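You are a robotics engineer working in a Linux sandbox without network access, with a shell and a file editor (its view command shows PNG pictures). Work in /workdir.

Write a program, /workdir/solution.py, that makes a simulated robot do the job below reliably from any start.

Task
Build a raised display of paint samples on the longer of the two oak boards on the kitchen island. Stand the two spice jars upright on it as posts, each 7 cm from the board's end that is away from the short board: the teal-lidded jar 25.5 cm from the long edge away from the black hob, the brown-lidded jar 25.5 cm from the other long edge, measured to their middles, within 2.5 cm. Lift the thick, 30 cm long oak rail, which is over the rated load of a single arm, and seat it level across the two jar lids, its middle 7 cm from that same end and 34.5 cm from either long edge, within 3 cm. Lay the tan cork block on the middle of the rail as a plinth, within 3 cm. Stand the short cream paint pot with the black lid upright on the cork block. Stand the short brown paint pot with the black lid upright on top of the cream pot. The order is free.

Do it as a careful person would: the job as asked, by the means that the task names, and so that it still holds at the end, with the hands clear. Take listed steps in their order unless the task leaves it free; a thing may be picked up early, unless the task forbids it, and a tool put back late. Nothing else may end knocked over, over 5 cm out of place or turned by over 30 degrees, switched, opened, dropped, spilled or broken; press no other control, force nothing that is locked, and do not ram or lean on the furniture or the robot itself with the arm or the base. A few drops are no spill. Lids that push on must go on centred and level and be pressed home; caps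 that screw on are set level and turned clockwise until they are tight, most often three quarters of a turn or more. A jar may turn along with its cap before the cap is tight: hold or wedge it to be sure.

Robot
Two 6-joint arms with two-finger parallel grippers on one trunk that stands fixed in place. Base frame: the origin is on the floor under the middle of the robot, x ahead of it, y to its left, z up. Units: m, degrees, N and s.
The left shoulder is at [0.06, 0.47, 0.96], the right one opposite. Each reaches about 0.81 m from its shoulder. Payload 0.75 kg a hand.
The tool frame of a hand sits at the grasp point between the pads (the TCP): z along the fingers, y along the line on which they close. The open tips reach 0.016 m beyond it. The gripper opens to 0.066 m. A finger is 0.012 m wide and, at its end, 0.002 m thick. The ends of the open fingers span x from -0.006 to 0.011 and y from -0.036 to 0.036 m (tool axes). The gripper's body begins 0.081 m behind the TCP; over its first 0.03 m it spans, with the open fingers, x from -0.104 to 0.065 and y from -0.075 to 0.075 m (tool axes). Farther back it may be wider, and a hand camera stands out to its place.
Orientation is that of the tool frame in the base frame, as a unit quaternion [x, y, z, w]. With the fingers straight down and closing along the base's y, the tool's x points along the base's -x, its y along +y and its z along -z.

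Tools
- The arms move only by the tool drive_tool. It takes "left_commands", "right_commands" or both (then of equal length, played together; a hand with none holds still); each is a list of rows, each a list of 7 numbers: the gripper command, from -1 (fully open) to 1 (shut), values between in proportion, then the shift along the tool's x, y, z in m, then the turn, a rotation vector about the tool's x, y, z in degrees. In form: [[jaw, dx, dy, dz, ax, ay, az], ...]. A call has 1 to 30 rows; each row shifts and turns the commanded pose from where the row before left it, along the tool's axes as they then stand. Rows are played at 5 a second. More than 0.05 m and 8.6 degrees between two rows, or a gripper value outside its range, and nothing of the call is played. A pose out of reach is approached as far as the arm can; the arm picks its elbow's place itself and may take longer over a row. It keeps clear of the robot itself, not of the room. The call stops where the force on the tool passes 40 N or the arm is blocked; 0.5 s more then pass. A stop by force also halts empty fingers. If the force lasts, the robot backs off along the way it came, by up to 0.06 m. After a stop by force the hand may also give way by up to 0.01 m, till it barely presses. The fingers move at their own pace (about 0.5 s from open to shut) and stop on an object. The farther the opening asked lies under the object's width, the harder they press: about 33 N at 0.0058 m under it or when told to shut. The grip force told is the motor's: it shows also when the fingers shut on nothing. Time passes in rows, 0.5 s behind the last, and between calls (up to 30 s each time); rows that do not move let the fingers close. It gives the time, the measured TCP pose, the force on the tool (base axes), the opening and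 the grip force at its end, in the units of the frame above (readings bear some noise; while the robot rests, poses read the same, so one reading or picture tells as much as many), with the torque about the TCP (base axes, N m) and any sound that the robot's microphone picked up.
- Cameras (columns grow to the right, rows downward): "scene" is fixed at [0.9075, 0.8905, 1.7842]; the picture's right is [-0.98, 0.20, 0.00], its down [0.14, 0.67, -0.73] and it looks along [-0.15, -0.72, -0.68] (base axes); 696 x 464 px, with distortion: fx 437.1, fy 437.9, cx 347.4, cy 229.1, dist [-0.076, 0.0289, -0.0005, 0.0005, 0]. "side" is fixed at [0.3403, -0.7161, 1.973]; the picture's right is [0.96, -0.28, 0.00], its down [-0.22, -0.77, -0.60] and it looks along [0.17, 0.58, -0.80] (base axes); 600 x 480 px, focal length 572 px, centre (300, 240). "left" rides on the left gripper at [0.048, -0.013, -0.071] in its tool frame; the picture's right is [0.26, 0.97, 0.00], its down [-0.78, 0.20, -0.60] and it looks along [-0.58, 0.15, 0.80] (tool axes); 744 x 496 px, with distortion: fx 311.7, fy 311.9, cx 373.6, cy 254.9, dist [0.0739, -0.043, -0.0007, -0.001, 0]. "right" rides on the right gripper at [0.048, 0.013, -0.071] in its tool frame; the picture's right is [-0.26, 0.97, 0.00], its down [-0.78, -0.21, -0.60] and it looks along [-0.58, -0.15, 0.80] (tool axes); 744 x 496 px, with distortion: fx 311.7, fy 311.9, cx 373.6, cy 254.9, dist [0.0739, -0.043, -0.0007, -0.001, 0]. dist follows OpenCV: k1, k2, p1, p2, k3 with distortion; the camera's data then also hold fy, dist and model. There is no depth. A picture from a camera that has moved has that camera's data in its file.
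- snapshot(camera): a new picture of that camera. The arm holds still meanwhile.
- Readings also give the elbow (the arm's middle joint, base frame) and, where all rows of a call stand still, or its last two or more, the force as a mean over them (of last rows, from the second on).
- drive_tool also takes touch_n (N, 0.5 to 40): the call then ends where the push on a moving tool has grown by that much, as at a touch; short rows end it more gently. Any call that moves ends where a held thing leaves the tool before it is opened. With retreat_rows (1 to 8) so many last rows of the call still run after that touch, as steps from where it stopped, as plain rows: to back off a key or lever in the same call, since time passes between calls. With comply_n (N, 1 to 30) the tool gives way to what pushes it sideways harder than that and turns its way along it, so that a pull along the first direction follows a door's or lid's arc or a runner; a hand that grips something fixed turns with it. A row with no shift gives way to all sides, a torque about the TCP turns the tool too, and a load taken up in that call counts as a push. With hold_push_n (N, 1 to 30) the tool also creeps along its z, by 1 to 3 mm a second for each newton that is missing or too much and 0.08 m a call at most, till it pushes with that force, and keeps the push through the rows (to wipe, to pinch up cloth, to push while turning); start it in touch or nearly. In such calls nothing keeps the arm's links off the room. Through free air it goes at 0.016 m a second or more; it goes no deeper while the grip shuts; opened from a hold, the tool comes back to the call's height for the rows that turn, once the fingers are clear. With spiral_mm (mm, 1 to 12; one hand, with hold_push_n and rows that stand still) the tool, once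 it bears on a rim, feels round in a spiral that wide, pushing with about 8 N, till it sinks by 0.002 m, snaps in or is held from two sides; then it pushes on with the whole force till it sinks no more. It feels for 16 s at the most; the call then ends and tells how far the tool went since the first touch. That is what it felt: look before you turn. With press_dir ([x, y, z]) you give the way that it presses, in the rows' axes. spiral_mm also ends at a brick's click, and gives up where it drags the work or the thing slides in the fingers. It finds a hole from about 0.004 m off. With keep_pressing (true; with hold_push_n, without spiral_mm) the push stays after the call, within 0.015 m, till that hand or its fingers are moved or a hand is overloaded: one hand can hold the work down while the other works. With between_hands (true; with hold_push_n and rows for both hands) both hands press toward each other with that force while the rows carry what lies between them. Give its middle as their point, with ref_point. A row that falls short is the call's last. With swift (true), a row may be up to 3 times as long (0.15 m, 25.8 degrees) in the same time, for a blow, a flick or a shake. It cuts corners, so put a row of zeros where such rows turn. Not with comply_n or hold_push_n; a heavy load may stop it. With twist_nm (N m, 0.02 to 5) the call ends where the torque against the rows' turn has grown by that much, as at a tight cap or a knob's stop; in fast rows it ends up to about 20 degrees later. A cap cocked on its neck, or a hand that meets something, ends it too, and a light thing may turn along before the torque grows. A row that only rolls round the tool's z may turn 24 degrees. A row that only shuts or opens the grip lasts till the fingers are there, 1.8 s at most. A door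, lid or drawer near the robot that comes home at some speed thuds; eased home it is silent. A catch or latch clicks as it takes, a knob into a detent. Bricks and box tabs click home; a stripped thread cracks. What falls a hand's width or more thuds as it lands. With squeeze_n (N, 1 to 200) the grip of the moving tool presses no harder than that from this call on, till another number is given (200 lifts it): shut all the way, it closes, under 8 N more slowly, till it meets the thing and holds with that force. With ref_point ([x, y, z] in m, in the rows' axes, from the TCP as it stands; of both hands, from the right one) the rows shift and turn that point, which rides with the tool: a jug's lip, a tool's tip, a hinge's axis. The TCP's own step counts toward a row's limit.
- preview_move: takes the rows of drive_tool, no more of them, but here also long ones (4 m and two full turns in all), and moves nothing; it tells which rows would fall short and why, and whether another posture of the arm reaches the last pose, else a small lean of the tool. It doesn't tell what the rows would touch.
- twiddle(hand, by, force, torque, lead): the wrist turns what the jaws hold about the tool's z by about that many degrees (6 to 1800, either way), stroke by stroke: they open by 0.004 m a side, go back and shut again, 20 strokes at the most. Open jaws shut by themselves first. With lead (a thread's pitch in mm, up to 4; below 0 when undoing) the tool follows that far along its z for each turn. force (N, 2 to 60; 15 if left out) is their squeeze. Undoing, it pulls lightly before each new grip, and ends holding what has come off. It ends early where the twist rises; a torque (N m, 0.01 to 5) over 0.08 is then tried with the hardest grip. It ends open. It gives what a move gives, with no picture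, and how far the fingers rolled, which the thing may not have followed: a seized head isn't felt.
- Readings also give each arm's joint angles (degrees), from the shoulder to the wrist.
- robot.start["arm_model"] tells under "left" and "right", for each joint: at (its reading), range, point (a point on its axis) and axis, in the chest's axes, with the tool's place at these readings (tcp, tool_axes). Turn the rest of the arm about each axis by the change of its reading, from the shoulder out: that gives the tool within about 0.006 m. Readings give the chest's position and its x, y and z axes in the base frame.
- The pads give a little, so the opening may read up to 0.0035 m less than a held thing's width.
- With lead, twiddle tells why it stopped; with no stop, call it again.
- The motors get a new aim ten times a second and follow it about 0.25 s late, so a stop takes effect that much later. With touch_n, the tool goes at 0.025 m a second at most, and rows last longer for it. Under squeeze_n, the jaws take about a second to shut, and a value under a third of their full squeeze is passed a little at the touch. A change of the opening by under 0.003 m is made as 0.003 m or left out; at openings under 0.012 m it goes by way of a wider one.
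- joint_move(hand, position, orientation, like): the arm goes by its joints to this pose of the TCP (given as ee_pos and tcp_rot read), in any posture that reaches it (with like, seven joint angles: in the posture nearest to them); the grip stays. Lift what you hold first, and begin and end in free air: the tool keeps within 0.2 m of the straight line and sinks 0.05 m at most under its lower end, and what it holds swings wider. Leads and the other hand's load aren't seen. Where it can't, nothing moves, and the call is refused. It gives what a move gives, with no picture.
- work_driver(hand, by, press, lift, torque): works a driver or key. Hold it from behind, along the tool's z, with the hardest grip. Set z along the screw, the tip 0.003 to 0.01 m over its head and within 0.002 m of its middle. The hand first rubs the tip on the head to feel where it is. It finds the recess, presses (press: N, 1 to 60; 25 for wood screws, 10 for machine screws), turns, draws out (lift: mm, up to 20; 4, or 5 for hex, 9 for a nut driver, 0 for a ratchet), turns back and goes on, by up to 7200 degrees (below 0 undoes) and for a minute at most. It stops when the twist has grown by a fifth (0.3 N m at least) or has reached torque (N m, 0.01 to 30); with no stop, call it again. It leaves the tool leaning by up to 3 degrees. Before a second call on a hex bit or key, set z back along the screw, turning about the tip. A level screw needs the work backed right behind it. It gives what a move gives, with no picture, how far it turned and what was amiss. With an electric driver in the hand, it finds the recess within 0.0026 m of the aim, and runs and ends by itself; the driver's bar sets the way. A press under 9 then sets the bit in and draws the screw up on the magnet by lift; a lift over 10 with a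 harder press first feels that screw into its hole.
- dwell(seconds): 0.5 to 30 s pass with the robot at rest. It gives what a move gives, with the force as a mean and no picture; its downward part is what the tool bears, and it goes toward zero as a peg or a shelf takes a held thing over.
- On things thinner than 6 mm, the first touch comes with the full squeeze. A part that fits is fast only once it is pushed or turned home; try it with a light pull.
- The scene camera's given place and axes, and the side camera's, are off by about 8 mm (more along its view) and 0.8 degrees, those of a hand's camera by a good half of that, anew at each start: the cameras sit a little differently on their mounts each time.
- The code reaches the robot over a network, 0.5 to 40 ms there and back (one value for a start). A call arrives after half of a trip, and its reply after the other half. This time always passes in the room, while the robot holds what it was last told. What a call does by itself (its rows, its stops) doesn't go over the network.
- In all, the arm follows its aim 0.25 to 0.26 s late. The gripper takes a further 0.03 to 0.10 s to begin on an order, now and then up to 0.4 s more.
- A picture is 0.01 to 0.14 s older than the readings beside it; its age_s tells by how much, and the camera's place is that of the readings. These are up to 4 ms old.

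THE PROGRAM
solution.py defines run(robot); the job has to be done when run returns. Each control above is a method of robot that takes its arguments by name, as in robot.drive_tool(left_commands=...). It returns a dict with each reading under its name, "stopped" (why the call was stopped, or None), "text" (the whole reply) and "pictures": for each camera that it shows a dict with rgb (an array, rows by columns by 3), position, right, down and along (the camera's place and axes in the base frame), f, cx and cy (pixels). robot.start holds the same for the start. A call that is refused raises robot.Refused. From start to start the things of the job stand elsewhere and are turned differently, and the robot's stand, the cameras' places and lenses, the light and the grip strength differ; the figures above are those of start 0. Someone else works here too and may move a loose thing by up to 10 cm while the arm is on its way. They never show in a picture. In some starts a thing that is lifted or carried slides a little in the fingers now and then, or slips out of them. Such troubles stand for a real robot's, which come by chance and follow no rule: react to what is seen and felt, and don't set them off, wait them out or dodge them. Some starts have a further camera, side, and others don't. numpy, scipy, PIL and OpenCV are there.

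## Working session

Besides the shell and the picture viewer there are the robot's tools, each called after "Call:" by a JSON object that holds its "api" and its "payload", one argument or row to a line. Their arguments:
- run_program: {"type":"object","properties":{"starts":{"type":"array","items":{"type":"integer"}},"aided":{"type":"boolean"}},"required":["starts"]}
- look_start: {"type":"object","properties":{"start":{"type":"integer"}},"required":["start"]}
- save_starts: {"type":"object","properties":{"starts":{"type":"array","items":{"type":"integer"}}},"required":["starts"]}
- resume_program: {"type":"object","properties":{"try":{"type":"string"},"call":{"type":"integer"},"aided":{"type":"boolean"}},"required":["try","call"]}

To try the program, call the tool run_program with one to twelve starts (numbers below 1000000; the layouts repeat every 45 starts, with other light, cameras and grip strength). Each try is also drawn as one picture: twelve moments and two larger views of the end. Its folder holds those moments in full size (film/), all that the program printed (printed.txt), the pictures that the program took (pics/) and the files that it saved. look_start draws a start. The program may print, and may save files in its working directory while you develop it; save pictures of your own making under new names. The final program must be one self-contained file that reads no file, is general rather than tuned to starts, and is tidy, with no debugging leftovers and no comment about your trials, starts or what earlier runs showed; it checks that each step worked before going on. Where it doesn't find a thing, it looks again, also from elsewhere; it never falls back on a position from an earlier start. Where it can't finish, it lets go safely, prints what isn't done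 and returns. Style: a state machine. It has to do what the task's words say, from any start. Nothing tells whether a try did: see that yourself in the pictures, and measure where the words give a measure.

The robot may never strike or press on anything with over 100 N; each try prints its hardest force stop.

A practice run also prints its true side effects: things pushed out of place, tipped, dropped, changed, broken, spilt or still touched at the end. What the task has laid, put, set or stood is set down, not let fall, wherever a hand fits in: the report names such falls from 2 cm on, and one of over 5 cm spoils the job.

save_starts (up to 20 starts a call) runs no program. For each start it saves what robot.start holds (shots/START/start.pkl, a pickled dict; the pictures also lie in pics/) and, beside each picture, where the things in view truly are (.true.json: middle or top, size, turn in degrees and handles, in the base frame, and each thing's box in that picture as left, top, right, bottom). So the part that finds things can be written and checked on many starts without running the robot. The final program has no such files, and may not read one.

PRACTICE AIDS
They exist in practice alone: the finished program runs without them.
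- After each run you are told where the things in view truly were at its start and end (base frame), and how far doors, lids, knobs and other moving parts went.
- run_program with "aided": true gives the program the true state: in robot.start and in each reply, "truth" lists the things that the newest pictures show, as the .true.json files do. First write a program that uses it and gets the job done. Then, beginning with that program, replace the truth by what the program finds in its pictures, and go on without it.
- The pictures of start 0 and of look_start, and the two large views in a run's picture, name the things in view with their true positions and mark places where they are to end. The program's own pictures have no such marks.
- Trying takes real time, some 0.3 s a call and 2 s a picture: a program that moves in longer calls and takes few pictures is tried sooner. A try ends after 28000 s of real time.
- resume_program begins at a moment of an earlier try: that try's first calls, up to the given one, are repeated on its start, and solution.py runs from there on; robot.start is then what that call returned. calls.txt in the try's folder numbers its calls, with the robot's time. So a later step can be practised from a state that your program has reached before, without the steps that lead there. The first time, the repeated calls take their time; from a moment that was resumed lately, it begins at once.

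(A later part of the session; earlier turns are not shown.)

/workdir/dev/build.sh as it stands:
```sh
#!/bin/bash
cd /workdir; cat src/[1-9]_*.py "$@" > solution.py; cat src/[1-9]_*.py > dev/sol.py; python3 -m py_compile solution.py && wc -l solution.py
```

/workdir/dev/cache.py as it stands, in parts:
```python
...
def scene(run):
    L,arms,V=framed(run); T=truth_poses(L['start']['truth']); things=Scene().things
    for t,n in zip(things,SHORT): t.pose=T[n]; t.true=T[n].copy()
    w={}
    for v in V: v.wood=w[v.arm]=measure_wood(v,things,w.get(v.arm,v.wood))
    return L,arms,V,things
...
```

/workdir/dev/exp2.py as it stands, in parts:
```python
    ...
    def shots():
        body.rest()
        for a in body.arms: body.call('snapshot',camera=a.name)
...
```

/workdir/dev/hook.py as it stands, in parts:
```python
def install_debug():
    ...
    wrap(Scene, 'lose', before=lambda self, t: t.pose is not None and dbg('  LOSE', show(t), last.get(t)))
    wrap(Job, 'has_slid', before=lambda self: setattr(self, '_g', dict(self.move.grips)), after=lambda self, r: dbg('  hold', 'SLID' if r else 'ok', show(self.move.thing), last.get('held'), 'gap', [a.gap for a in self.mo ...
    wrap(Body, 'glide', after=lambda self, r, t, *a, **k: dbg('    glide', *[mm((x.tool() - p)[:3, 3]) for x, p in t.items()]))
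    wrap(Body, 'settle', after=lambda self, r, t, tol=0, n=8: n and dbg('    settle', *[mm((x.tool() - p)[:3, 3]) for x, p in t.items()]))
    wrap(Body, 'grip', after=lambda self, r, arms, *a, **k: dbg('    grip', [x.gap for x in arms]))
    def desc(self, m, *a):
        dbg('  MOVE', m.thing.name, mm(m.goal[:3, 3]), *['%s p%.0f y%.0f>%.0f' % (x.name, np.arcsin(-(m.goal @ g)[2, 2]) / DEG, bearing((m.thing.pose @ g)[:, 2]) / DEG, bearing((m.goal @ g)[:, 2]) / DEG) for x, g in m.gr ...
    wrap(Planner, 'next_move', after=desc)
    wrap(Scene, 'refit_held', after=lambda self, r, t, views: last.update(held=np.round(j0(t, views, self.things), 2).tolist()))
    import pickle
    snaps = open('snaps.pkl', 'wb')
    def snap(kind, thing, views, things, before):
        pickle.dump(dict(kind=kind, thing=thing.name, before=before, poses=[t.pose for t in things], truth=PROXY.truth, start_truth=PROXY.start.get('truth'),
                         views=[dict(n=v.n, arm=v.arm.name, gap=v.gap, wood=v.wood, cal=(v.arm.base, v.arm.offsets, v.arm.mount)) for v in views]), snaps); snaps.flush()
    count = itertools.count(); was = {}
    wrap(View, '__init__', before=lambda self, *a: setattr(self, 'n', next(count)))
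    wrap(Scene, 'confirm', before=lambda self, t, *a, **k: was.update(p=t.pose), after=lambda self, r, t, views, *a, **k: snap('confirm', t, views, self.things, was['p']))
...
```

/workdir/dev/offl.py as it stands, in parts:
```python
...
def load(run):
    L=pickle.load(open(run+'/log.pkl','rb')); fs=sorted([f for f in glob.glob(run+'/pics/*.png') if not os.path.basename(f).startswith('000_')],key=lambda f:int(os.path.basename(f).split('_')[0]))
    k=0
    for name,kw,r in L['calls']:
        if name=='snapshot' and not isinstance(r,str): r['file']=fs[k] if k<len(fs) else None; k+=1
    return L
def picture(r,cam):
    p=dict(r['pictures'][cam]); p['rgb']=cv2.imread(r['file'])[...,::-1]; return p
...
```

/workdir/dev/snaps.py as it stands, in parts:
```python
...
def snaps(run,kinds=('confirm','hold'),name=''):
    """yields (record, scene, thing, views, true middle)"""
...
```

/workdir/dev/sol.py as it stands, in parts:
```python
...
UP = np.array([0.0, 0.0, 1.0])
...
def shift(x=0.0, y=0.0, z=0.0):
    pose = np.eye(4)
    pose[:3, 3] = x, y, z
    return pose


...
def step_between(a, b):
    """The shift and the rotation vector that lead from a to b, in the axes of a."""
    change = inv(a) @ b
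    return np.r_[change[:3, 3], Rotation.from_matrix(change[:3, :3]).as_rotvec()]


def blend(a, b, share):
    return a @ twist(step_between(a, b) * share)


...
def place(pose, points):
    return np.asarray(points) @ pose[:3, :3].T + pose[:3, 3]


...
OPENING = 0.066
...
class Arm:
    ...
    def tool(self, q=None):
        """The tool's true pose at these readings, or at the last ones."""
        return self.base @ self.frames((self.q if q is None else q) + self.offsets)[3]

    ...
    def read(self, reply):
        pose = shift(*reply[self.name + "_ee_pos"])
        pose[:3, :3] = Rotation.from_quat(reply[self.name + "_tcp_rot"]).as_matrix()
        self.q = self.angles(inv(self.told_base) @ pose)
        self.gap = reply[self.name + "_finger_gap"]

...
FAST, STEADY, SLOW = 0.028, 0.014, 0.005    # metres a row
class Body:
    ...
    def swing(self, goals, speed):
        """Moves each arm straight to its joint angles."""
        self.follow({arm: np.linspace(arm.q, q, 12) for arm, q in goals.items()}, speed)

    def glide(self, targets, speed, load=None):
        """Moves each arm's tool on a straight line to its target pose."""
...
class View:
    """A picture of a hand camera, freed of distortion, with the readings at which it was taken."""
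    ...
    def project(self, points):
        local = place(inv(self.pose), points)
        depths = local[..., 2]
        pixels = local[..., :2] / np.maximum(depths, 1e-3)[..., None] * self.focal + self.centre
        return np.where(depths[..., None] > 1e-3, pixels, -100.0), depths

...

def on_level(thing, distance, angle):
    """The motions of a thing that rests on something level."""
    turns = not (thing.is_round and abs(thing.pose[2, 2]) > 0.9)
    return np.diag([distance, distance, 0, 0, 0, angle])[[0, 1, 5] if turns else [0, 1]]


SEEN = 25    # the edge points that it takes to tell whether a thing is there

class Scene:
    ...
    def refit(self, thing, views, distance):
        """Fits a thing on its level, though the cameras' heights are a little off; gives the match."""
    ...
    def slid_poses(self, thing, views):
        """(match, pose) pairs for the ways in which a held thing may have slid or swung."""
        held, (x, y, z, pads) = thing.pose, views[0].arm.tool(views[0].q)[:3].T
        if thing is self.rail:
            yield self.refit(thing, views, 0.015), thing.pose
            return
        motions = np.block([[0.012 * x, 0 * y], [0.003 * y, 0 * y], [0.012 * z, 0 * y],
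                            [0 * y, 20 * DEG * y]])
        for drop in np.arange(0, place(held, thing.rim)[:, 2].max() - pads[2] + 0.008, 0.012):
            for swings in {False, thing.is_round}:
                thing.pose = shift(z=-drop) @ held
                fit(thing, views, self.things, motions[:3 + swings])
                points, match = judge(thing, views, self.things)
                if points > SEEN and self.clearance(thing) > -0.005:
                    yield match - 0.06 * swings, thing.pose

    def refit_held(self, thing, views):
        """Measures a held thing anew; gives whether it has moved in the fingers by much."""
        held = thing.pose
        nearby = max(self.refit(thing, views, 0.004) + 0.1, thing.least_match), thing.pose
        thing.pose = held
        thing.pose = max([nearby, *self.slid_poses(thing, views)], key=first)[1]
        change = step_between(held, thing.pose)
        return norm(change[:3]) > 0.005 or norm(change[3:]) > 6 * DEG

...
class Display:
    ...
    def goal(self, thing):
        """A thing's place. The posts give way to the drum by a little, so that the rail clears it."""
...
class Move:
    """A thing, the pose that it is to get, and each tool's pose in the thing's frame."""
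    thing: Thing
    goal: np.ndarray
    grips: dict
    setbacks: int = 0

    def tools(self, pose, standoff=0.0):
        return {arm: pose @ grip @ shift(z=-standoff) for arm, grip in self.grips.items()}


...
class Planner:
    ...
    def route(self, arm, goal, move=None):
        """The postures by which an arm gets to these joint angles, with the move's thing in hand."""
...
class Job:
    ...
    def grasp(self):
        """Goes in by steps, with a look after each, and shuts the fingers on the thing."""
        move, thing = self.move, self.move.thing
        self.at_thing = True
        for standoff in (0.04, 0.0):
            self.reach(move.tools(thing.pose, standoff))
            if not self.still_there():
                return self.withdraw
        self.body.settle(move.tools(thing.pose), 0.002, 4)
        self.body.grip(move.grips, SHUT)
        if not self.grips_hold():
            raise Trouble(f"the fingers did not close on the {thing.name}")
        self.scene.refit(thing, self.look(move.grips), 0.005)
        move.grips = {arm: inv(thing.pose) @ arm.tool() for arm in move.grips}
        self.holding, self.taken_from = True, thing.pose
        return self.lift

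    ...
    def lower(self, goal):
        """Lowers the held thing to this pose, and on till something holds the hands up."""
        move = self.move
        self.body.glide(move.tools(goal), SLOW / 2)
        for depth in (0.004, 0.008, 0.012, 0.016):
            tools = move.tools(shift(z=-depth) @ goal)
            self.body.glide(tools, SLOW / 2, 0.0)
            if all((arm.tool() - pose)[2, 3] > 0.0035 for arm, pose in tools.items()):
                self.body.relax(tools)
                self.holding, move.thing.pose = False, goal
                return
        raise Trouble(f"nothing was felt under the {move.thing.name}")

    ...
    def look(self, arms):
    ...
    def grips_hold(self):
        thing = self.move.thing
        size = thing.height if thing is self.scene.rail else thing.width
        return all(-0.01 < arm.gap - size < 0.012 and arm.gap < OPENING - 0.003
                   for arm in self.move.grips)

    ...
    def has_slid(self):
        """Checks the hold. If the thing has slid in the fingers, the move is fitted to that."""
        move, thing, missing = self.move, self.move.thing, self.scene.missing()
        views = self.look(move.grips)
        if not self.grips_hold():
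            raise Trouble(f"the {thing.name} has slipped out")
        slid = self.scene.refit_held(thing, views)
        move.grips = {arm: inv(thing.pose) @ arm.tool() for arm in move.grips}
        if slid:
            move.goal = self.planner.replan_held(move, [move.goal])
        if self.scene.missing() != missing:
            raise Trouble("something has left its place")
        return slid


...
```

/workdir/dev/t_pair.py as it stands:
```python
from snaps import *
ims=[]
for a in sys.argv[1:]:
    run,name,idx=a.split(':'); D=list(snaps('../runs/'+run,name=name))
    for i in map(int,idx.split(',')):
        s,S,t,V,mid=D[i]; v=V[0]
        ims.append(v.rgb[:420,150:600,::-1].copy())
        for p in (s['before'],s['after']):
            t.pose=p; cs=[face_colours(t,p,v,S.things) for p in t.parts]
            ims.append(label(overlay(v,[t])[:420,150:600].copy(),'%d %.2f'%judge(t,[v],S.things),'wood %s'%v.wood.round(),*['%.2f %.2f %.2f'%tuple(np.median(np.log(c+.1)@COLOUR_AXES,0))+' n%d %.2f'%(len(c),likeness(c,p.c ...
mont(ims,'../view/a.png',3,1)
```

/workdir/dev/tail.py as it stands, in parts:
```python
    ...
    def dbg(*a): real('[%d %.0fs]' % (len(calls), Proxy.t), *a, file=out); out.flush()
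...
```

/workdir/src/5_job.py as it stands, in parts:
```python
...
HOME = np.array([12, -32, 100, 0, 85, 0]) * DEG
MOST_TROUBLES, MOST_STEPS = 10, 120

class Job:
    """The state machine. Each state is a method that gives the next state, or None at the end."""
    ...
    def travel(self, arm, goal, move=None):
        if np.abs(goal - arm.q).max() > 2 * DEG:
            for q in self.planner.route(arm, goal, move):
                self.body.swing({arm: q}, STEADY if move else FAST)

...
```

View /workdir/view/a.png

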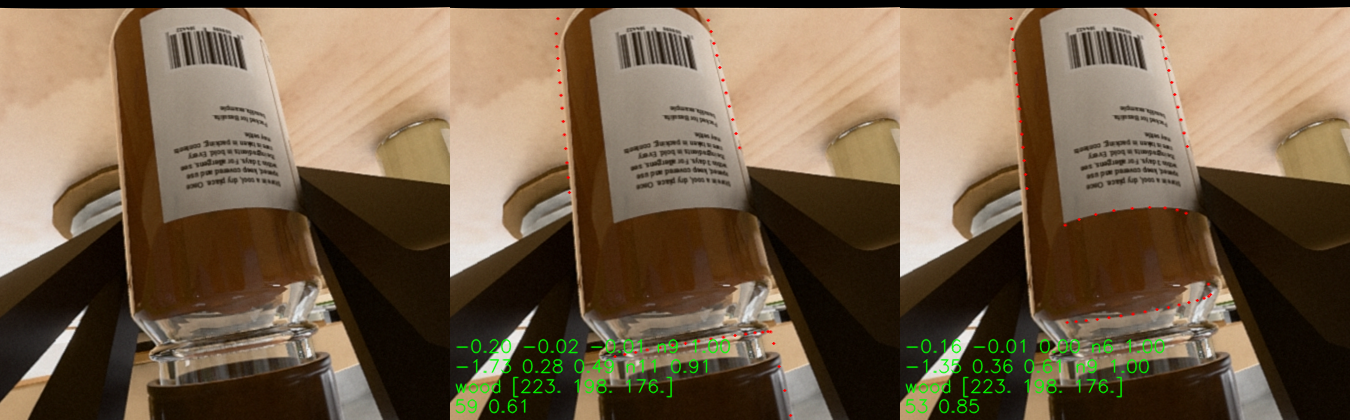

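```bash
cd /workdir; grep -H SLID runs/01[3-6]_*/log.txt | sed 's/runs.//; s/.log.txt//; s/hold SLID//' | awk '{$2=$3="";print}' | sed 's/ \[[^]]*\] yaw [-0-9]*//; s/gap[^d]*//' | cut -c1-150; cd dev; cat > t_same.py <<'E'
from snaps import *
def sameness(thing,a,b):
    mask=np.zeros_like(b.free); pix,dep=b.project(place(thing.pose,thing.rim))
    cv2.fillConvexPoly(mask,cv2.convexHull(pix[dep>.004].astype(np.int32)),1)
    mask=cv2.erode(mask&b.free,np.ones((15,15),np.uint8))>0
    d=[]
    for v in (a,b):
        g=np.log(v.rgb.mean(axis=2,dtype=np.float32)+20); g=cv2.GaussianBlur(g,None,2)-cv2.GaussianBlur(g,None,6); d.append(np.tanh(g[mask]/.03))
    return np.corrcoef(*d)[0,1]
rows=[]
for run in sys.argv[2:]:
    L=load(run); shots=[(kw['camera'],r) for n,kw,r in L['calls'] if n=='snapshot']
    for s,S,t,V,mid in snaps(run,('hold',)):
        t.pose=s['before']
        if mid is None: continue
        for v,d in zip(V,s['views']):
            r=shots[d['n']-len(V)][1]; a=View(v.arm,picture(r,v.arm.name))
            rows.append((run[8:],d['n'],t.name,norm(t.middle-mid)*1000,norm((t.pose-s['after'])[:3,3])*1000,sameness(t,a,v)))
pickle.dump(rows,open(sys.argv[1],'wb'))
E
export OMP_NUM_THREADS=1; (timeout 560 python3 t_same.py /tmp/a.pkl ../runs/01[34]_* & timeout 560 python3 t_same.py /tmp/b.pkl ../runs/01[56]_* ; wait); python3 - <<'E'
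import pickle,numpy as np
R=pickle.load(open('/tmp/a.pkl','rb'))+pickle.load(open('/tmp/b.pkl','rb'))
for n in sorted({r[2] for r in R}):
    s=[r for r in R if r[2]==n]; q=np.sort([r[5] for r in s if r[4]<4])
    print(n,len(q),'still:',q[:4].round(2),np.percentile(q,[10,50]).round(2),'| moved:',[(round(r[3]),round(r[4]),round(float(r[5]),2)) for r in s if r[4]>=4])
E
```

```text
013_start1:[82   jar tilt 0.0 err [2.4 1.1 2. ] truetilt 0 [54.0, 0.85] dgrip [ 2.1 -4. -0.6]
013_start10:[114   jar tilt 0.4 err [0.1 0.2 1.5] truetilt 0 [62.0, 0.82] dgrip [ 1. 1. 16.3]
013_start5:[205   block tilt 0.3 err [-0.6 -2.1 0.8] truetilt 0 [39.0, 0.88] dgrip [ 2.6 3.1 -0.7]
013_start5:[241   pot tilt 0.8 err [ 5.5 -2.4 -3.3] truetilt 1 [50.0, 0.81] dgrip [-4.3 0.9 3.2]
013_start7:[209   block tilt 0.7 err [-5.3 1.7 1.3] truetilt 2 [55.0, 0.81] dgrip [ 2.3 -1.3 7.3]
013_start8:[295   pot tilt 7.8 err [-1.1 -2.6 1.5] truetilt 1 [33.0, 0.86] dgrip [ 1.1 1.2 -2.9]
014_start1:[179   block tilt 0.6 err [0.1 1.2 0.5] truetilt 1 [29.0, 0.84] dgrip [ 2.9 3.2 -0.3]
014_start15:[83   jar tilt 0.0 err [ 0.2 -0.7 2. ] truetilt 0 [60.0, 0.91] dgrip [ 4.4 -5.5 -0.6]
014_start16:[106   jar tilt 0.3 err [1.1 0.2 0.6] truetilt 0 [70.0, 0.89] dgrip [ 1.2 1.1 16.1]
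014_start16:[220   pot tilt 2.6 err [ 5.6 -0.6 -4.4] truetilt 0 [52.0, 0.79] dgrip [-6.5 0.9 4.1]
014_start18:[152   tilt 0.3 err [-6.4 2. 1.2] truetilt 1 [58.0, 0.78] dgrip [-4.1 -6.5 -3.5] [-4.2 -8.8 0.5]
014_start20:[111   jar tilt 0.4 err [-0.7 -0.6 2.6] truetilt 0 [57.0, 0.88] dgrip [2. 1.3 7.4]
014_start21:[80   jar tilt 0.5 err [0.1 2.2 2.4] truetilt 1 [58.0, 0.89] dgrip [ 3.7 -3.6 17.4]
014_start21:[162   tilt 0.3 err [-4.3 4.1 1.9] truetilt 1 [60.0, 0.71] dgrip [ -2.1 -14.6 -3.5] [ 0.6 -2.6 0.5]
014_start23:[76   jar tilt 0.4 err [-0. 0. 1.9] truetilt 0 [58.0, 0.91] dgrip [ 5.6 -5.2 -1. ]
016_start39:[113   jar tilt 0.1 err [ 2. 3.1 -27.7] truetilt 0 [53.0, 0.85] dgrip [-3.5 -1.7 26.3]
016_start47:[111   jar tilt 0.5 err [ 5.2 0.2 -0.2] truetilt 0 [71.0, 0.62] dgrip [-5.6 0. -0. ]
brown pot 130 still: [0.02 0.23 0.27 0.35] [0.56 0.79] | moved: []
brown-lidded jar 169 still: [0.22 0.33 0.4  0.51] [0.7  0.93] | moved: [(16, 16, 0.19), (15, 16, 0.23), (9, 8, 0.27), (3, 27, 0.7), (3, 4, 0.95), (2, 6, 0.92)]
cork block 131 still: [-0.09 -0.06 -0.05 -0.05] [0.43 0.78] | moved: [(2, 4, 0.83), (9, 8, -0.03), (5, 4, 0.91), (3, 4, -0.07)]
cream pot 130 still: [-0.19 -0.12 -0.06  0.03] [0.49 0.85] | moved: [(2, 5, 0.9), (1, 7, 0.87)]
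rail 282 still: [0.14 0.37 0.38 0.39] [0.62 0.83] | moved: [(3, 8, 0.84), (3, 8, 0.78), (6, 9, 0.76), (6, 9, 0.52)]
teal-lidded jar 143 still: [0.02 0.06 0.11 0.14] [0.8  0.92] | moved: [(5, 5, 0.98), (8, 7, 0.97), (19, 18, -0.14), (8, 8, 0.97), (2, 4, 0.76), (5, 5, 0.93)]
```

```bash
cd /workdir; python3 - <<'E'
p='src/3_things.py'; s=open(p).read()
s=s.replace('''def on_level(thing, distance, angle):''','''def looks_the_same(thing, view, earlier):
    """Whether a held thing shows the same pattern as in an earlier view from that hand."""
    pixels, depths = view.project(place(thing.pose, thing.rim))
    mask = cv2.fillConvexPoly(0 * view.free, cv2.convexHull(np.int32(pixels[depths > 0.004])), 1)
    mask = cv2.erode(mask & view.free, np.ones((15, 15), np.uint8)) > 0
    greys = [np.log(each.rgb.mean(axis=2, dtype=np.float32) + 20) for each in (view, earlier)]
    patterns = [cv2.GaussianBlur(grey, None, 2) - cv2.GaussianBlur(grey, None, 6) for grey in greys]
    return mask.sum() > 500 and np.corrcoef(np.tanh(np.array(patterns)[:, mask] / 0.03))[0, 1] > 0.5


def on_level(thing, distance, angle):''')
old=s[s.index('    def refit_held'):s.index('        change = step_between(held')]
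s=s.replace(old,'''    def refit_held(self, thing, views, earlier):
        """Measures a held thing anew; gives whether it has moved in the fingers by much."""
        held = thing.pose
        steady = all(looks_the_same(thing, *pair) for pair in zip(views, earlier))
        options = [] if steady else list(self.slid_poses(thing, views))
        thing.pose = held
        match = max(self.refit(thing, views, HELD) + 0.1, thing.least_match)
        thing.pose = max([(match, thing.pose), *options], key=first)[1]
''')
s=s.replace("SEEN = 25 ","HELD = 0.004\nSEEN = 25 ")
s=s.replace("for swings in {False, thing.is_round}:","for swings in (0, 1) if thing.is_round else (0,):")
open(p,'w').write(s)
p='src/4_plan.py'; s=open(p).read()
s=s.replace("    setbacks: int = 0\n","    views: list = None\n    setbacks: int = 0\n")
open(p,'w').write(s)
p='src/5_job.py'; s=open(p).read()
s=s.replace('''        self.scene.refit(thing, self.look(move.grips), 0.005)
''','''        move.views = self.look(move.grips)
        self.scene.refit(thing, move.views, 0.005)
''')
s=s.replace('''        views = self.look(move.grips)
        if not self.grips_hold():''','''        earlier, move.views = move.views, self.look(move.grips)
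        if not self.grips_hold():''').replace("self.scene.refit_held(thing, views)","self.scene.refit_held(thing, move.views, earlier)")
s=s.replace('''        self.body.glide(move.tools(goal), SLOW / 2)
        for depth in (0.004, 0.008, 0.012, 0.016):
''','''        tools = move.tools(goal)
        self.body.glide(tools, SLOW / 2)
        under_fingers = min(tool[2, 3] for tool in tools.values()) - goal[2, 3] - 0.015
        for depth in np.arange(0.004, max(under_fingers, 0.017), 0.004):
''')
open(p,'w').write(s)
p='dev/hook.py'; s=open(p).read()
s=s.replace("after=lambda self, r, t, views: last.update(held","after=lambda self, r, t, views, *a: last.update(held")
open(p,'w').write(s)
E
bash dev/build.sh dev/hook.py dev/tail.py; cd dev; head -12 offl.py; cat > t_held.py <<'E'
from snaps import *
import sol
rows=[]
for run in sys.argv[2:]:
    L=load(run); shots=[(kw['camera'],r) for n,kw,r in L['calls'] if n=='snapshot']
    for s,S,t,V,mid in snaps(run,('hold',)):
        t.pose=s['before']
        if mid is None or ('start39' in run and s['views'][0]['n']>42): continue
        E=[View(v.arm,picture(shots[d['n']-len(V)][1],v.arm.name)) for v,d in zip(V,s['views'])]; e=[(t.middle-mid)*1000]
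        for sol.HELD in (.004,.008):
            t.pose=s['before']; S.refit_held(t,V,E); e.append((t.middle-mid)*1000)
        rows.append((run[8:],s['views'][0]['n'],t.name,np.array(e)))
pickle.dump(rows,open(sys.argv[1],'wb'))
E
export OMP_NUM_THREADS=1; (timeout 570 python3 t_held.py /tmp/a.pkl ../runs/01[34]_* & timeout 570 python3 t_held.py /tmp/b.pkl ../runs/01[56]_* ; wait); python3 - <<'E'
import pickle,numpy as np
R=pickle.load(open('/tmp/a.pkl','rb'))+pickle.load(open('/tmp/b.pkl','rb'))
for n in sorted({r[2] for r in R}):
    e=np.linalg.norm([r[3] for r in R if r[2]==n],axis=2)
    print(n,len(e),*['| %.1f %s'%(np.sqrt((c**2).mean()),np.sort(c)[-5:].round()) for c in e.T])
E
```

```text
1715 solution.py
import sys,pickle,glob,time,os; sys.path.insert(0,'/workdir/dev')
from sol import *
import sol
from mont import mont
np.set_printoptions(precision=2,suppress=True,linewidth=200)
def load(run):
    L=pickle.load(open(run+'/log.pkl','rb')); fs=sorted([f for f in glob.glob(run+'/pics/*.png') if not os.path.basename(f).startswith('000_')],key=lambda f:int(os.path.basename(f).split('_')[0]))
    k=0
    for name,kw,r in L['calls']:
        if name=='snapshot' and not isinstance(r,str): r['file']=fs[k] if k<len(fs) else None; k+=1
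    return L
def picture(r,cam):
brown pot 130 | 2.0 [4. 5. 5. 5. 5.] | 1.8 [3. 3. 3. 3. 4.] | 1.8 [3. 3. 3. 3. 4.]
brown-lidded jar 146 | 4.2 [ 6.  9. 15. 16. 30.] | 3.6 [ 5.  5.  5.  6. 30.] | 3.7 [ 6.  6.  6.  6. 30.]
cork block 135 | 2.8 [6. 6. 6. 7. 9.] | 2.6 [5. 5. 5. 6. 7.] | 2.9 [ 6.  6.  8. 12. 12.]
cream pot 132 | 2.8 [6. 7. 7. 8. 8.] | 2.3 [5. 5. 5. 6. 9.] | 2.3 [ 4.  4.  5. 10. 11.]
rail 143 | 2.9 [6. 6. 8. 8. 8.] | 2.7 [ 4.  5.  6.  7. 10.] | 2.6 [4. 5. 5. 5. 6.]
teal-lidded jar 149 | 4.2 [ 8.  8.  9.  9. 19.] | 3.7 [ 9.  9.  9. 11. 12.] | 3.9 [11. 12. 12. 12. 12.]
```

```bash
cd /workdir/dev; python3 - <<'E'
import pickle,numpy as np
R=pickle.load(open('/tmp/a.pkl','rb'))+pickle.load(open('/tmp/b.pkl','rb'))
for r in R:
    if np.linalg.norm(r[3],axis=1)[1]>6.5: print(r[:3],*r[3].round())
E
grep -B9 -m1 SLID ../runs/014_start23/log.txt | cut -c1-150; python3 t_pair.py 014_start23:teal:2,3
```

```text
('013_start1', 56, 'rail') [0. 3. 2.] [6. 2. 2.] [2. 0. 2.]
('013_start4', 32, 'teal-lidded jar') [ 5. -3. -1.] [ 6. -4. -1.] [ 5. -1. -1.]
('013_start4', 33, 'teal-lidded jar') [ 4. -5.  0.] [ 4. -5.  0.] [ 4. -5.  0.]
('013_start6', 32, 'teal-lidded jar') [ 8. -2. -0.] [ 9. -2. -0.] [ 9. -2. -0.]
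('013_start6', 33, 'teal-lidded jar') [ 7. -3. -1.] [ 8. -3. -1.] [ 9. -3. -1.]
('013_start6', 34, 'teal-lidded jar') [ 7. -3.  0.] [ 8. -4.  0.] [10. -5.  0.]
('013_start9', 65, 'cork block') [ 6. -0. -0.] [ 7.  2. -0.] [ 1.  2. -0.]
('014_start16', 75, 'cream pot') [ 5. -4. -5.] [ 7. -4. -5.] [ 9. -5. -5.]
('014_start21', 57, 'rail') [-6.  4.  4.] [-7.  6.  4.] [1. 1. 4.]
('014_start23', 32, 'teal-lidded jar') [ 6. -5. -0.] [ 5. -5. -0.] [ 0. -1. -0.]
('014_start9', 32, 'teal-lidded jar') [ 9. -0.  0.] [11. -1.  0.] [12. -1.  0.]
('014_start9', 33, 'teal-lidded jar') [ 9. -2. -0.] [12. -3. -0.] [12. -3. -0.]
('014_start9', 34, 'teal-lidded jar') [ 8. -2. -0.] [ 9. -2. -0.] [11. -3. -0.]
('015_start31', 34, 'teal-lidded jar') [ 3. -2. -1.] [ 6. -3. -1.] [ 3.  0. -1.]
('016_start39', 42, 'brown-lidded jar') [  2.   3. -30.] [  2.   3. -30.] [  2.   3. -30.]
[65 104s]   confirm True teal-lidded jar [ 41.5 212.3   0. ] yaw 0 tilt 0.0 err [ 0.2 -0.1  1.5] truetilt 0 (102, 0.91)
[66 107s]     glide [ 0.2 -0.  -1. ]
[66 107s]     settle [ 0.2 -0.  -1. ]
[68 108s]   confirm True teal-lidded jar [ 43.2 210.8   0. ] yaw 0 tilt 0.0 err [ 1.9 -1.6  1.5] truetilt 0 (86, 0.87)
[69 109s]     settle [-0.8  1.2 -1.6]
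[70 110s]     grip [0.0419]
[72 112s] STATE lift
[73 113s]     glide [ 1.3 -1.3  0.4]
[74 115s]     glide [ 1.2 -0.9 -0.6]
[76 116s]   hold SLID teal-lidded jar [ 43.4 211.1  19.4] yaw -0 tilt 0.4 err [-0.   0.   1.9] truetilt 0 [58.0, 0.91] gap [0.0419] dgrip [ 5.6 -5.2 -
```

View /workdir/view/a.png

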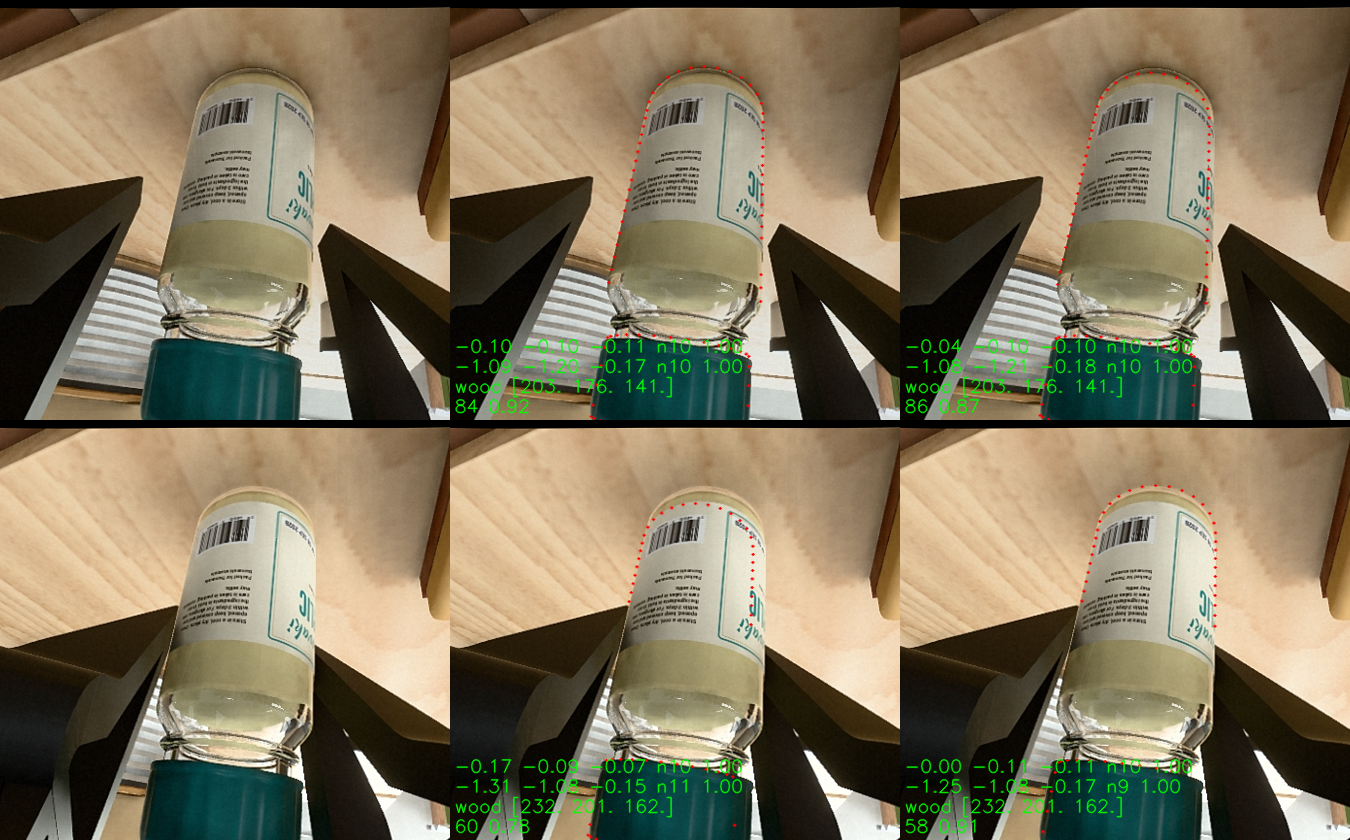

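```bash
cd /workdir/dev; cat > t_grip.py <<'E'
from snaps import *
rows=[]
for run in sys.argv[2:]:
    L=load(run); shots=[(kw['camera'],r) for n,kw,r in L['calls'] if n=='snapshot']; last=None
    for s,S,t,V,mid in snaps(run):
        if s['kind']=='hold' and last['kind']=='confirm' and mid is not None:
            E=[View(v.arm,picture(shots[d['n']-len(V)][1],v.arm.name)) for v,d in zip(V,s['views'])]
            for e,v in zip(E,V): e.wood=v.wood
            def err():
                ps=[v.arm.tool(v.q)@inv(e.arm.tool(e.q))@t.pose for e,v in zip(E,V)]
                return (place(blend(ps[0],ps[-1],.5),t.height/2*UP)-mid)*1000
            t.pose=last['after']; out=[err()]
            if len(V)==1:
                T=E[0].arm.tool(E[0].q); t.pose=shift(*T[:3,1]*(T[:3,1]@(T[:3,3]-t.middle)))@t.pose
            out.append(err()); c=t.pose
            for p,d in ((c,.0012),(last['after'],.002),(last['after'],.005)):
                t.pose=p; S.refit(t,E,d); out.append(err())
            rows.append((run[8:],s['views'][0]['n'],t.name,np.array(out)))
        last=s
pickle.dump(rows,open(sys.argv[1],'wb'))
E
cat > rows.py <<'E'
import pickle,numpy as np
R=pickle.load(open('/tmp/a.pkl','rb'))+pickle.load(open('/tmp/b.pkl','rb'))
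for n in sorted({r[2] for r in R}):
    e=np.linalg.norm([r[3][:,:2] for r in R if r[2]==n],axis=2)
    print(n[:9],len(e),*['| %.1f %s'%(np.sqrt((c**2).mean()),np.sort(c)[-3:].round()) for c in e.T])
E
export OMP_NUM_THREADS=1; (timeout 570 python3 t_grip.py /tmp/a.pkl ../runs/014_* ../runs/015_start2* & timeout 570 python3 t_grip.py /tmp/b.pkl ../runs/015_start3* ../runs/016_* ; wait); python3 rows.py
```

```text
brown pot 34 | 2.0 [3. 4. 4.] | 1.8 [3. 4. 4.] | 1.5 [2. 2. 2.] | 1.6 [2. 2. 2.] | 1.5 [2. 2. 2.]
brown-lid 36 | 1.9 [3. 3. 5.] | 1.7 [3. 4. 5.] | 1.8 [3. 4. 5.] | 1.9 [3. 4. 5.] | 1.9 [4. 4. 5.]
cork bloc 34 | 3.1 [5. 5. 6.] | 2.9 [5. 5. 6.] | 2.5 [5. 5. 5.] | 2.6 [5. 5. 6.] | 2.6 [5. 5. 5.]
cream pot 34 | 2.1 [3. 3. 4.] | 2.0 [3. 3. 3.] | 1.9 [3. 3. 3.] | 1.8 [3. 3. 3.] | 1.9 [3. 4. 4.]
rail 35 | 1.6 [2. 3. 5.] | 1.6 [2. 3. 5.] | 1.6 [3. 3. 4.] | 1.6 [3. 3. 4.] | 1.7 [3. 4. 4.]
teal-lidd 36 | 2.1 [3. 3. 6.] | 2.0 [3. 3. 6.] | 1.9 [3. 3. 5.] | 1.9 [3. 3. 5.] | 2.0 [3. 3. 6.]
```

```bash
cd /workdir; python3 - <<'E'
p='src/3_things.py'; s=open(p).read()
old=s[s.index('    def refit_held'):s.index('        change = step_between(held')]
s=s.replace(old,'''    def refit_held(self, thing, views, earlier):
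        """Measures a held thing anew if its look has changed; gives whether it moved by much."""
        if all(looks_the_same(thing, *pair) for pair in zip(views, earlier)):
            return False
        held = thing.pose
        nearby = max(self.refit(thing, views, 0.003) + 0.1, thing.least_match), thing.pose
        thing.pose = held
        thing.pose = max([nearby, *self.slid_poses(thing, views)], key=first)[1]
''')
s=s.replace("HELD = 0.004\n","").replace("[0, 1] > 0.5\n","[0, 1] > 0.6\n")
open(p,'w').write(s)
p='src/5_job.py'; s=open(p).read()
s=s.replace("self.scene.refit(thing, move.views, 0.005)","self.scene.refit(thing, move.views, 0.002)")
s=s.replace("MOST_TROUBLES, MOST_STEPS = 10, 120","MOST_TROUBLES, MOST_STEPS = 20, 250")
open(p,'w').write(s)
E
cat > dev/drop.py <<'E'


# ---- development only: lets a carried thing go part way, to practise the recovery
_install = install_debug
def install_debug():
    _install()
    rng = np.random.default_rng(int(abs(PROXY.start['pictures']['scene']['position'][0]) * 1e4))
    name = ['teal-lidded jar', 'brown-lidded jar', 'cork block', 'cream pot', 'brown pot', 'cream pot', 'brown pot'][rng.integers(7)]
    share = rng.uniform(0.05, 0.98); done = []; travel = Job.travel
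    def travel_(self, arm, goal, move=None):
        if move and move.thing.name == name and not done:
            done.append(1); stops = [arm.q] + self.planner.route(arm, goal, move)
            d = np.r_[0, np.cumsum([norm((arm.tool(a) - arm.tool(b))[:3, 3]) for a, b in zip(stops, stops[1:])])]
            k = np.searchsorted(d, share * d[-1]); part = (share * d[-1] - d[k - 1]) / (d[k] - d[k - 1])
            for i, q in enumerate(stops[1:], 1):
                if i == k:
                    call = self.body.call
                    def call_(control, **kw):
                        rows = kw.get(arm.name + '_commands')
                        if rows:
                            n = min(int(part * len(rows)), len(rows) - 3)
                            for r in rows[n:n + 4]: r[0] = max(-1, 1 - 2 * (arm.gap + 0.008) / OPENING)
                            self.body.call = call; dbg('PRINT DROP', name, 'leg', k, len(stops) - 1, 'at', (arm.tool(stops[k - 1] + part * (q - stops[k - 1]))[:3, 3] * 1000).round())
                        return call(control, **kw)
                    self.body.call = call_
                self.body.swing({arm: q}, STEADY)
        else: travel(self, arm, goal, move)
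    Job.travel = travel_
E
bash dev/build.sh dev/hook.py dev/drop.py dev/tail.py; grep -B8 -A14 "slipped out" runs/01[0-6]_*/log.txt | cut -c14-190 | head -40
```

```text
1742 solution.py
```

Call:
{"api": "run_program", "payload": {
  "starts": [50,51,52,54,56,57,59,60],
  "aided": true
}}

```text
start 50: the program ran to its end; ended at 831 s after 436 calls; force stops 0; side effects: touch up14 tipped; touch up14 was dropped, not set down; picture: runs/017_start50/film.png
truly, at the start (base frame, m): spice jar middle [0.39, 0.2, 0.954], turned 180.0 degrees; long oak board top [0.884, 0.0, 0.904], turned 180.0 degrees; spice jar middle [0.39, -0.22, 0.954], turned 180.0 degrees; oak plinth rail middle [0.57, -0.01, 1.034], turned -90.0 degrees; cork sanding block middle [0.4, 0.29, 0.918], turned 180.0 degrees; cream touch-up paint pot middle [0.571, 0.235, 0.928], turned 46.0 degrees; brown touch-up paint pot middle [0.41, -0.31, 0.928], turned 180.0 degrees; lid middle [0.39, 0.2, 0.998], turned 180.0 degrees; lid middle [0.39, -0.22, 0.998], turned 180.0 degrees; white cable drum middle [0.57, -0.01, 0.959], turned 180.0 degrees
truly, at the end (base frame, m): spice jar middle [0.414, 0.077, 0.954], turned 172.0 degrees; long oak board top [0.884, 0.0, 0.904], turned -180.0 degrees; spice jar middle [0.412, -0.103, 0.954], turned -155.0 degrees; oak plinth rail middle [0.413, -0.012, 1.027], turned -90.0 degrees; cork sanding block middle [0.412, -0.018, 1.061], turned 90.0 degrees; cream touch-up paint pot middle [0.411, -0.018, 1.099], turned 46.0 degrees; brown touch-up paint pot middle [0.322, -0.214, 0.9], turned -46.0 degrees; lid middle [0.412, -0.103, 0.998], turned -155.0 degrees; lid middle [0.414, 0.077, 0.998], turned 172.0 degrees
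Trouble in carry: the brown pot has slipped out
Trouble in find: the brown pot is nowhere to be seen
Trouble in find: the brown pot is nowhere to be seen
Trouble in find: the brown pot is nowhere to be seen
Not done: placing the brown pot

start 51: the program ran to its end; ended at 710 s after 320 calls; force stops 0; side effects: spice jar tipped; picture: runs/017_start51/film.png
truly, at the start (base frame, m): spice jar middle [0.39, 0.2, 0.954], turned 180.0 degrees; long oak board top [0.884, 0.0, 0.904], turned 180.0 degrees; spice jar middle [0.39, -0.22, 0.954], turned 180.0 degrees; oak plinth rail middle [0.57, -0.01, 1.034], turned -90.0 degrees; cork sanding block middle [0.4, 0.29, 0.918], turned 180.0 degrees; cream touch-up paint pot middle [0.55, 0.265, 0.928], turned -9.0 degrees; brown touch-up paint pot middle [0.41, -0.31, 0.928], turned 180.0 degrees; lid middle [0.39, -0.22, 0.998], turned 180.0 degrees; lid middle [0.39, 0.2, 0.998], turned 180.0 degrees
truly, at the end (base frame, m): spice jar middle [0.398, 0.034, 0.926], turned -155.0 degrees; long oak board top [0.884, 0.0, 0.904], turned 180.0 degrees; spice jar middle [0.39, -0.22, 0.954], turned -180.0 degrees; oak plinth rail middle [0.57, -0.01, 1.034], turned -90.0 degrees; cork sanding block middle [0.4, 0.29, 0.918], turned -180.0 degrees; cream touch-up paint pot middle [0.55, 0.265, 0.928], turned -9.0 degrees; brown touch-up paint pot middle [0.41, -0.31, 0.928], turned -180.0 degrees; lid middle [0.39, -0.22, 0.998], turned 180.0 degrees
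Trouble in set_down: the teal-lidded jar has slipped out
Trouble in find: the teal-lidded jar is nowhere to be seen
Trouble in find: the teal-lidded jar is nowhere to be seen
Trouble in find: the teal-lidded jar is nowhere to be seen
Not done: placing the teal-lidded jar, placing the brown-lidded jar, placing the rail, placing the cork block, placing the cream pot, placing the brown pot

start 52: the program ran to its end; ended at 784 s after 391 calls; force stops 0; side effects: sanding cork tipped; sanding cork was dropped, not set down; picture: runs/017_start52/film.png
truly, at the start (base frame, m): spice jar middle [0.39, 0.3, 0.954], turned 180.0 degrees; long oak board top [0.884, 0.1, 0.904], turned 180.0 degrees; spice jar middle [0.39, -0.12, 0.954], turned 180.0 degrees; oak plinth rail middle [0.57, 0.09, 1.034], turned -90.0 degrees; cork sanding block middle [0.4, 0.39, 0.918], turned 180.0 degrees; cream touch-up paint pot middle [0.624, 0.328, 0.928], turned 179.0 degrees; brown touch-up paint pot middle [0.41, -0.21, 0.928], turned 180.0 degrees; lid middle [0.39, 0.3, 0.998], turned 180.0 degrees; lid middle [0.39, -0.12, 0.998], turned 180.0 degrees; white cable drum middle [0.57, 0.09, 0.959], turned -180.0 degrees
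truly, at the end (base frame, m): spice jar middle [0.415, 0.174, 0.954], turned 167.0 degrees; long oak board top [0.884, 0.1, 0.904], turned 180.0 degrees; spice jar middle [0.413, -0.002, 0.954], turned 168.0 degrees; oak plinth rail middle [0.418, 0.087, 1.027], turned -89.0 degrees; cork sanding block middle [0.328, 0.31, 0.909], turned 44.0 degrees; cream touch-up paint pot middle [0.624, 0.328, 0.928], turned 179.0 degrees; brown touch-up paint pot middle [0.41, -0.21, 0.928], turned 180.0 degrees; lid middle [0.415, 0.174, 0.998], turned 167.0 degrees
Trouble in carry: the cork block has slipped out
Trouble in find: the cork block is nowhere to be seen
Trouble in find: the cork block is nowhere to be seen
Trouble in find: the cork block is nowhere to be seen
Not done: placing the cork block, placing the cream pot, placing the brown pot

start 54: the program ran to its end; ended at 622 s after 399 calls; force stops 0; side effects: none; picture: runs/017_start54/film.png
truly, at the start (base frame, m): spice jar middle [0.39, 0.2, 0.954], turned -180.0 degrees; long oak board top [0.884, 0.0, 0.904], turned -180.0 degrees; spice jar middle [0.39, -0.22, 0.954], turned -180.0 degrees; oak plinth rail middle [0.57, -0.01, 1.034], turned -90.0 degrees; cork sanding block middle [0.4, 0.29, 0.918], turned -180.0 degrees; cream touch-up paint pot middle [0.536, 0.254, 0.928], turned 52.0 degrees; brown touch-up paint pot middle [0.41, -0.31, 0.928], turned -180.0 degrees; lid middle [0.39, -0.22, 0.998], turned 180.0 degrees; lid middle [0.39, 0.2, 0.998], turned 180.0 degrees
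truly, at the end (base frame, m): spice jar middle [0.411, 0.078, 0.954], turned 150.0 degrees; long oak board top [0.884, 0.0, 0.904], turned -180.0 degrees; spice jar middle [0.41, -0.102, 0.954], turned -157.0 degrees; oak plinth rail middle [0.414, -0.012, 1.027], turned -90.0 degrees; cork sanding block middle [0.416, -0.011, 1.061], turned 89.0 degrees; cream touch-up paint pot middle [0.414, -0.009, 1.099], turned 100.0 degrees; brown touch-up paint pot middle [0.413, -0.009, 1.147], turned 177.0 degrees; lid middle [0.41, -0.102, 0.998], turned -157.0 degrees; lid middle [0.411, 0.078, 0.998], turned 150.0 degrees
Trouble in carry: the teal-lidded jar has slipped out
Trouble in carry: stopped in row 6 (left hand): the held thing left the tool; the commanded pose is now the measured one
Trouble in carry: stopped in row 7 (left hand): the held thing left the tool; the commanded pose is now the measured one
The display is built.

start 56: the program ran to its end; ended at 538 s after 346 calls; force stops 0; side effects: none; picture: runs/017_start56/film.png
truly, at the start (base frame, m): spice jar middle [0.39, 0.25, 0.954], turned 180.0 degrees; long oak board top [0.884, 0.05, 0.904], turned 180.0 degrees; spice jar middle [0.39, -0.17, 0.954], turned 180.0 degrees; oak plinth rail middle [0.57, 0.04, 1.034], turned -90.0 degrees; cork sanding block middle [0.4, 0.34, 0.918], turned 180.0 degrees; cream touch-up paint pot middle [0.512, 0.334, 0.928], turned 77.0 degrees; brown touch-up paint pot middle [0.41, -0.26, 0.928], turned 180.0 degrees; lid middle [0.39, 0.25, 0.998], turned 180.0 degrees; lid middle [0.39, -0.17, 0.998], turned 180.0 degrees; white cable drum middle [0.57, 0.04, 0.959], turned 180.0 degrees
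truly, at the end (base frame, m): spice jar middle [0.413, 0.125, 0.954], turned 170.0 degrees; long oak board top [0.884, 0.05, 0.904], turned 180.0 degrees; spice jar middle [0.412, -0.051, 0.954], turned 173.0 degrees; oak plinth rail middle [0.414, 0.039, 1.027], turned -88.0 degrees; cork sanding block middle [0.416, 0.037, 1.061], turned 90.0 degrees; cream touch-up paint pot middle [0.417, 0.037, 1.099], turned -159.0 degrees; brown touch-up paint pot middle [0.419, 0.035, 1.147], turned -172.0 degrees; lid middle [0.413, 0.125, 0.998], turned 170.0 degrees; lid middle [0.412, -0.051, 0.998], turned 173.0 degrees
truly, parts that move: right island door turns from 0 (shut) to 100 (open) degrees: 0 at the start, 0 to 0 on the way, 0 at the end
Trouble in carry: the cream pot has slipped out
The display is built.

start 57: the program ran to its end; ended at 512 s after 334 calls; force stops 0; side effects: none; picture: runs/017_start57/film.png
truly, at the start (base frame, m): spice jar middle [0.39, 0.25, 0.954], turned 180.0 degrees; long oak board top [0.884, 0.05, 0.904], turned 180.0 degrees; spice jar middle [0.39, -0.17, 0.954], turned 180.0 degrees; oak plinth rail middle [0.57, 0.04, 1.034], turned -90.0 degrees; cork sanding block middle [0.4, 0.34, 0.918], turned 180.0 degrees; cream touch-up paint pot middle [0.581, 0.241, 0.928], turned -153.0 degrees; brown touch-up paint pot middle [0.41, -0.26, 0.928], turned 180.0 degrees; lid middle [0.39, 0.25, 0.998], turned 180.0 degrees; lid middle [0.39, -0.17, 0.998], turned 180.0 degrees; white cable drum middle [0.57, 0.04, 0.959], turned -180.0 degrees
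truly, at the end (base frame, m): spice jar middle [0.412, 0.125, 0.954], turned 170.0 degrees; long oak board top [0.884, 0.05, 0.904], turned 180.0 degrees; spice jar middle [0.41, -0.052, 0.954], turned -175.0 degrees; oak plinth rail middle [0.41, 0.038, 1.027], turned -92.0 degrees; cork sanding block middle [0.411, 0.037, 1.061], turned 90.0 degrees; cream touch-up paint pot middle [0.409, 0.039, 1.099], turned -165.0 degrees; brown touch-up paint pot middle [0.411, 0.038, 1.147], turned -126.0 degrees; lid middle [0.412, 0.125, 0.998], turned 170.0 degrees; lid middle [0.41, -0.052, 0.998], turned -175.0 degrees
truly, parts that move: right island door turns from 0 (shut) to 100 (open) degrees: 0 at the start, 0 to 0 on the way, 0 at the end
Trouble in carry: the brown-lidded jar has slipped out
The display is built.

start 59: the program ran to its end; ended at 493 s after 278 calls; force stops 0; side effects: touch up13 tipped; touch up13 was dropped, not set down; picture: runs/017_start59/film.png
truly, at the start (base frame, m): spice jar middle [0.39, 0.25, 0.954], turned 180.0 degrees; long oak board top [0.884, 0.05, 0.904], turned 180.0 degrees; spice jar middle [0.39, -0.17, 0.954], turned 180.0 degrees; oak plinth rail middle [0.57, 0.04, 1.034], turned -90.0 degrees; cork sanding block middle [0.4, 0.34, 0.918], turned 180.0 degrees; cream touch-up paint pot middle [0.568, 0.318, 0.928], turned -50.0 degrees; brown touch-up paint pot middle [0.41, -0.26, 0.928], turned 180.0 degrees; lid middle [0.39, 0.25, 0.998], turned 180.0 degrees; lid middle [0.39, -0.17, 0.998], turned 180.0 degrees; white cable drum middle [0.57, 0.04, 0.959], turned -180.0 degrees
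truly, at the end (base frame, m): spice jar middle [0.412, 0.125, 0.954], turned 170.0 degrees; long oak board top [0.884, 0.05, 0.904], turned 180.0 degrees; spice jar middle [0.414, -0.051, 0.954], turned 172.0 degrees; oak plinth rail middle [0.414, 0.038, 1.027], turned -88.0 degrees; cork sanding block middle [0.414, 0.036, 1.061], turned 89.0 degrees; cream touch-up paint pot middle [0.535, 0.244, 0.925], turned -17.0 degrees; brown touch-up paint pot middle [0.41, -0.26, 0.928], turned 180.0 degrees; lid middle [0.412, 0.125, 0.998], turned 170.0 degrees; lid middle [0.414, -0.051, 0.998], turned 172.0 degrees
Trouble in carry: the cream pot has slipped out
Trouble in choose: no way was found to move the cream pot
Trouble in choose: no way was found to move the cream pot
Trouble in choose: no way was found to move the cream pot
Trouble in choose: no way was found to move the cream pot
Trouble in choose: no way was found to move the cream pot
Trouble in choose: no way was found to move the cream pot
Trouble in choose: no way was found to move the cream pot
Trouble in choose: no way was found to move the cream pot
Trouble in choose: no way was found to move the cream pot
Trouble in choose: no way was found to move the cream pot
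Trouble in choose: no way was found to move the cream pot
Trouble in choose: no way was found to move the cream pot
Trouble in choose: no way was found to move the cream pot
Trouble in choose: no way was found to move the cream pot
Trouble in choose: no way was found to move the cream pot
Trouble in choose: no way was found to move the cream pot
Trouble in choose: no way was found to move the cream pot
Trouble in choose: no way was found to move the cream pot
Trouble in choose: no way was found to move the cream pot
Not done: placing the cream pot, placing the brown pot

start 60: the program ran to its end; ended at 506 s after 336 calls; force stops 0; side effects: none; picture: runs/017_start60/film.png
truly, at the start (base frame, m): spice jar middle [0.39, 0.25, 0.954], turned 180.0 degrees; long oak board top [0.884, 0.05, 0.904], turned 180.0 degrees; spice jar middle [0.39, -0.17, 0.954], turned 180.0 degrees; oak plinth rail middle [0.57, 0.04, 1.034], turned -90.0 degrees; cork sanding block middle [0.4, 0.34, 0.918], turned 180.0 degrees; cream touch-up paint pot middle [0.546, 0.331, 0.928], turned 53.0 degrees; brown touch-up paint pot middle [0.41, -0.26, 0.928], turned 180.0 degrees; lid middle [0.39, 0.25, 0.998], turned 180.0 degrees; lid middle [0.39, -0.17, 0.998], turned 180.0 degrees; white cable drum middle [0.57, 0.04, 0.959], turned 180.0 degrees
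truly, at the end (base frame, m): spice jar middle [0.413, 0.126, 0.954], turned 157.0 degrees; long oak board top [0.884, 0.05, 0.904], turned 180.0 degrees; spice jar middle [0.412, -0.052, 0.954], turned 173.0 degrees; oak plinth rail middle [0.413, 0.038, 1.027], turned -89.0 degrees; cork sanding block middle [0.415, 0.042, 1.061], turned 90.0 degrees; cream touch-up paint pot middle [0.415, 0.044, 1.099], turned 48.0 degrees; brown touch-up paint pot middle [0.417, 0.041, 1.147], turned -140.0 degrees; lid middle [0.413, 0.126, 0.998], turned 157.0 degrees; lid middle [0.412, -0.052, 0.998], turned 173.0 degrees
Trouble in lift: the teal-lidded jar has slipped out
The display is built.
```

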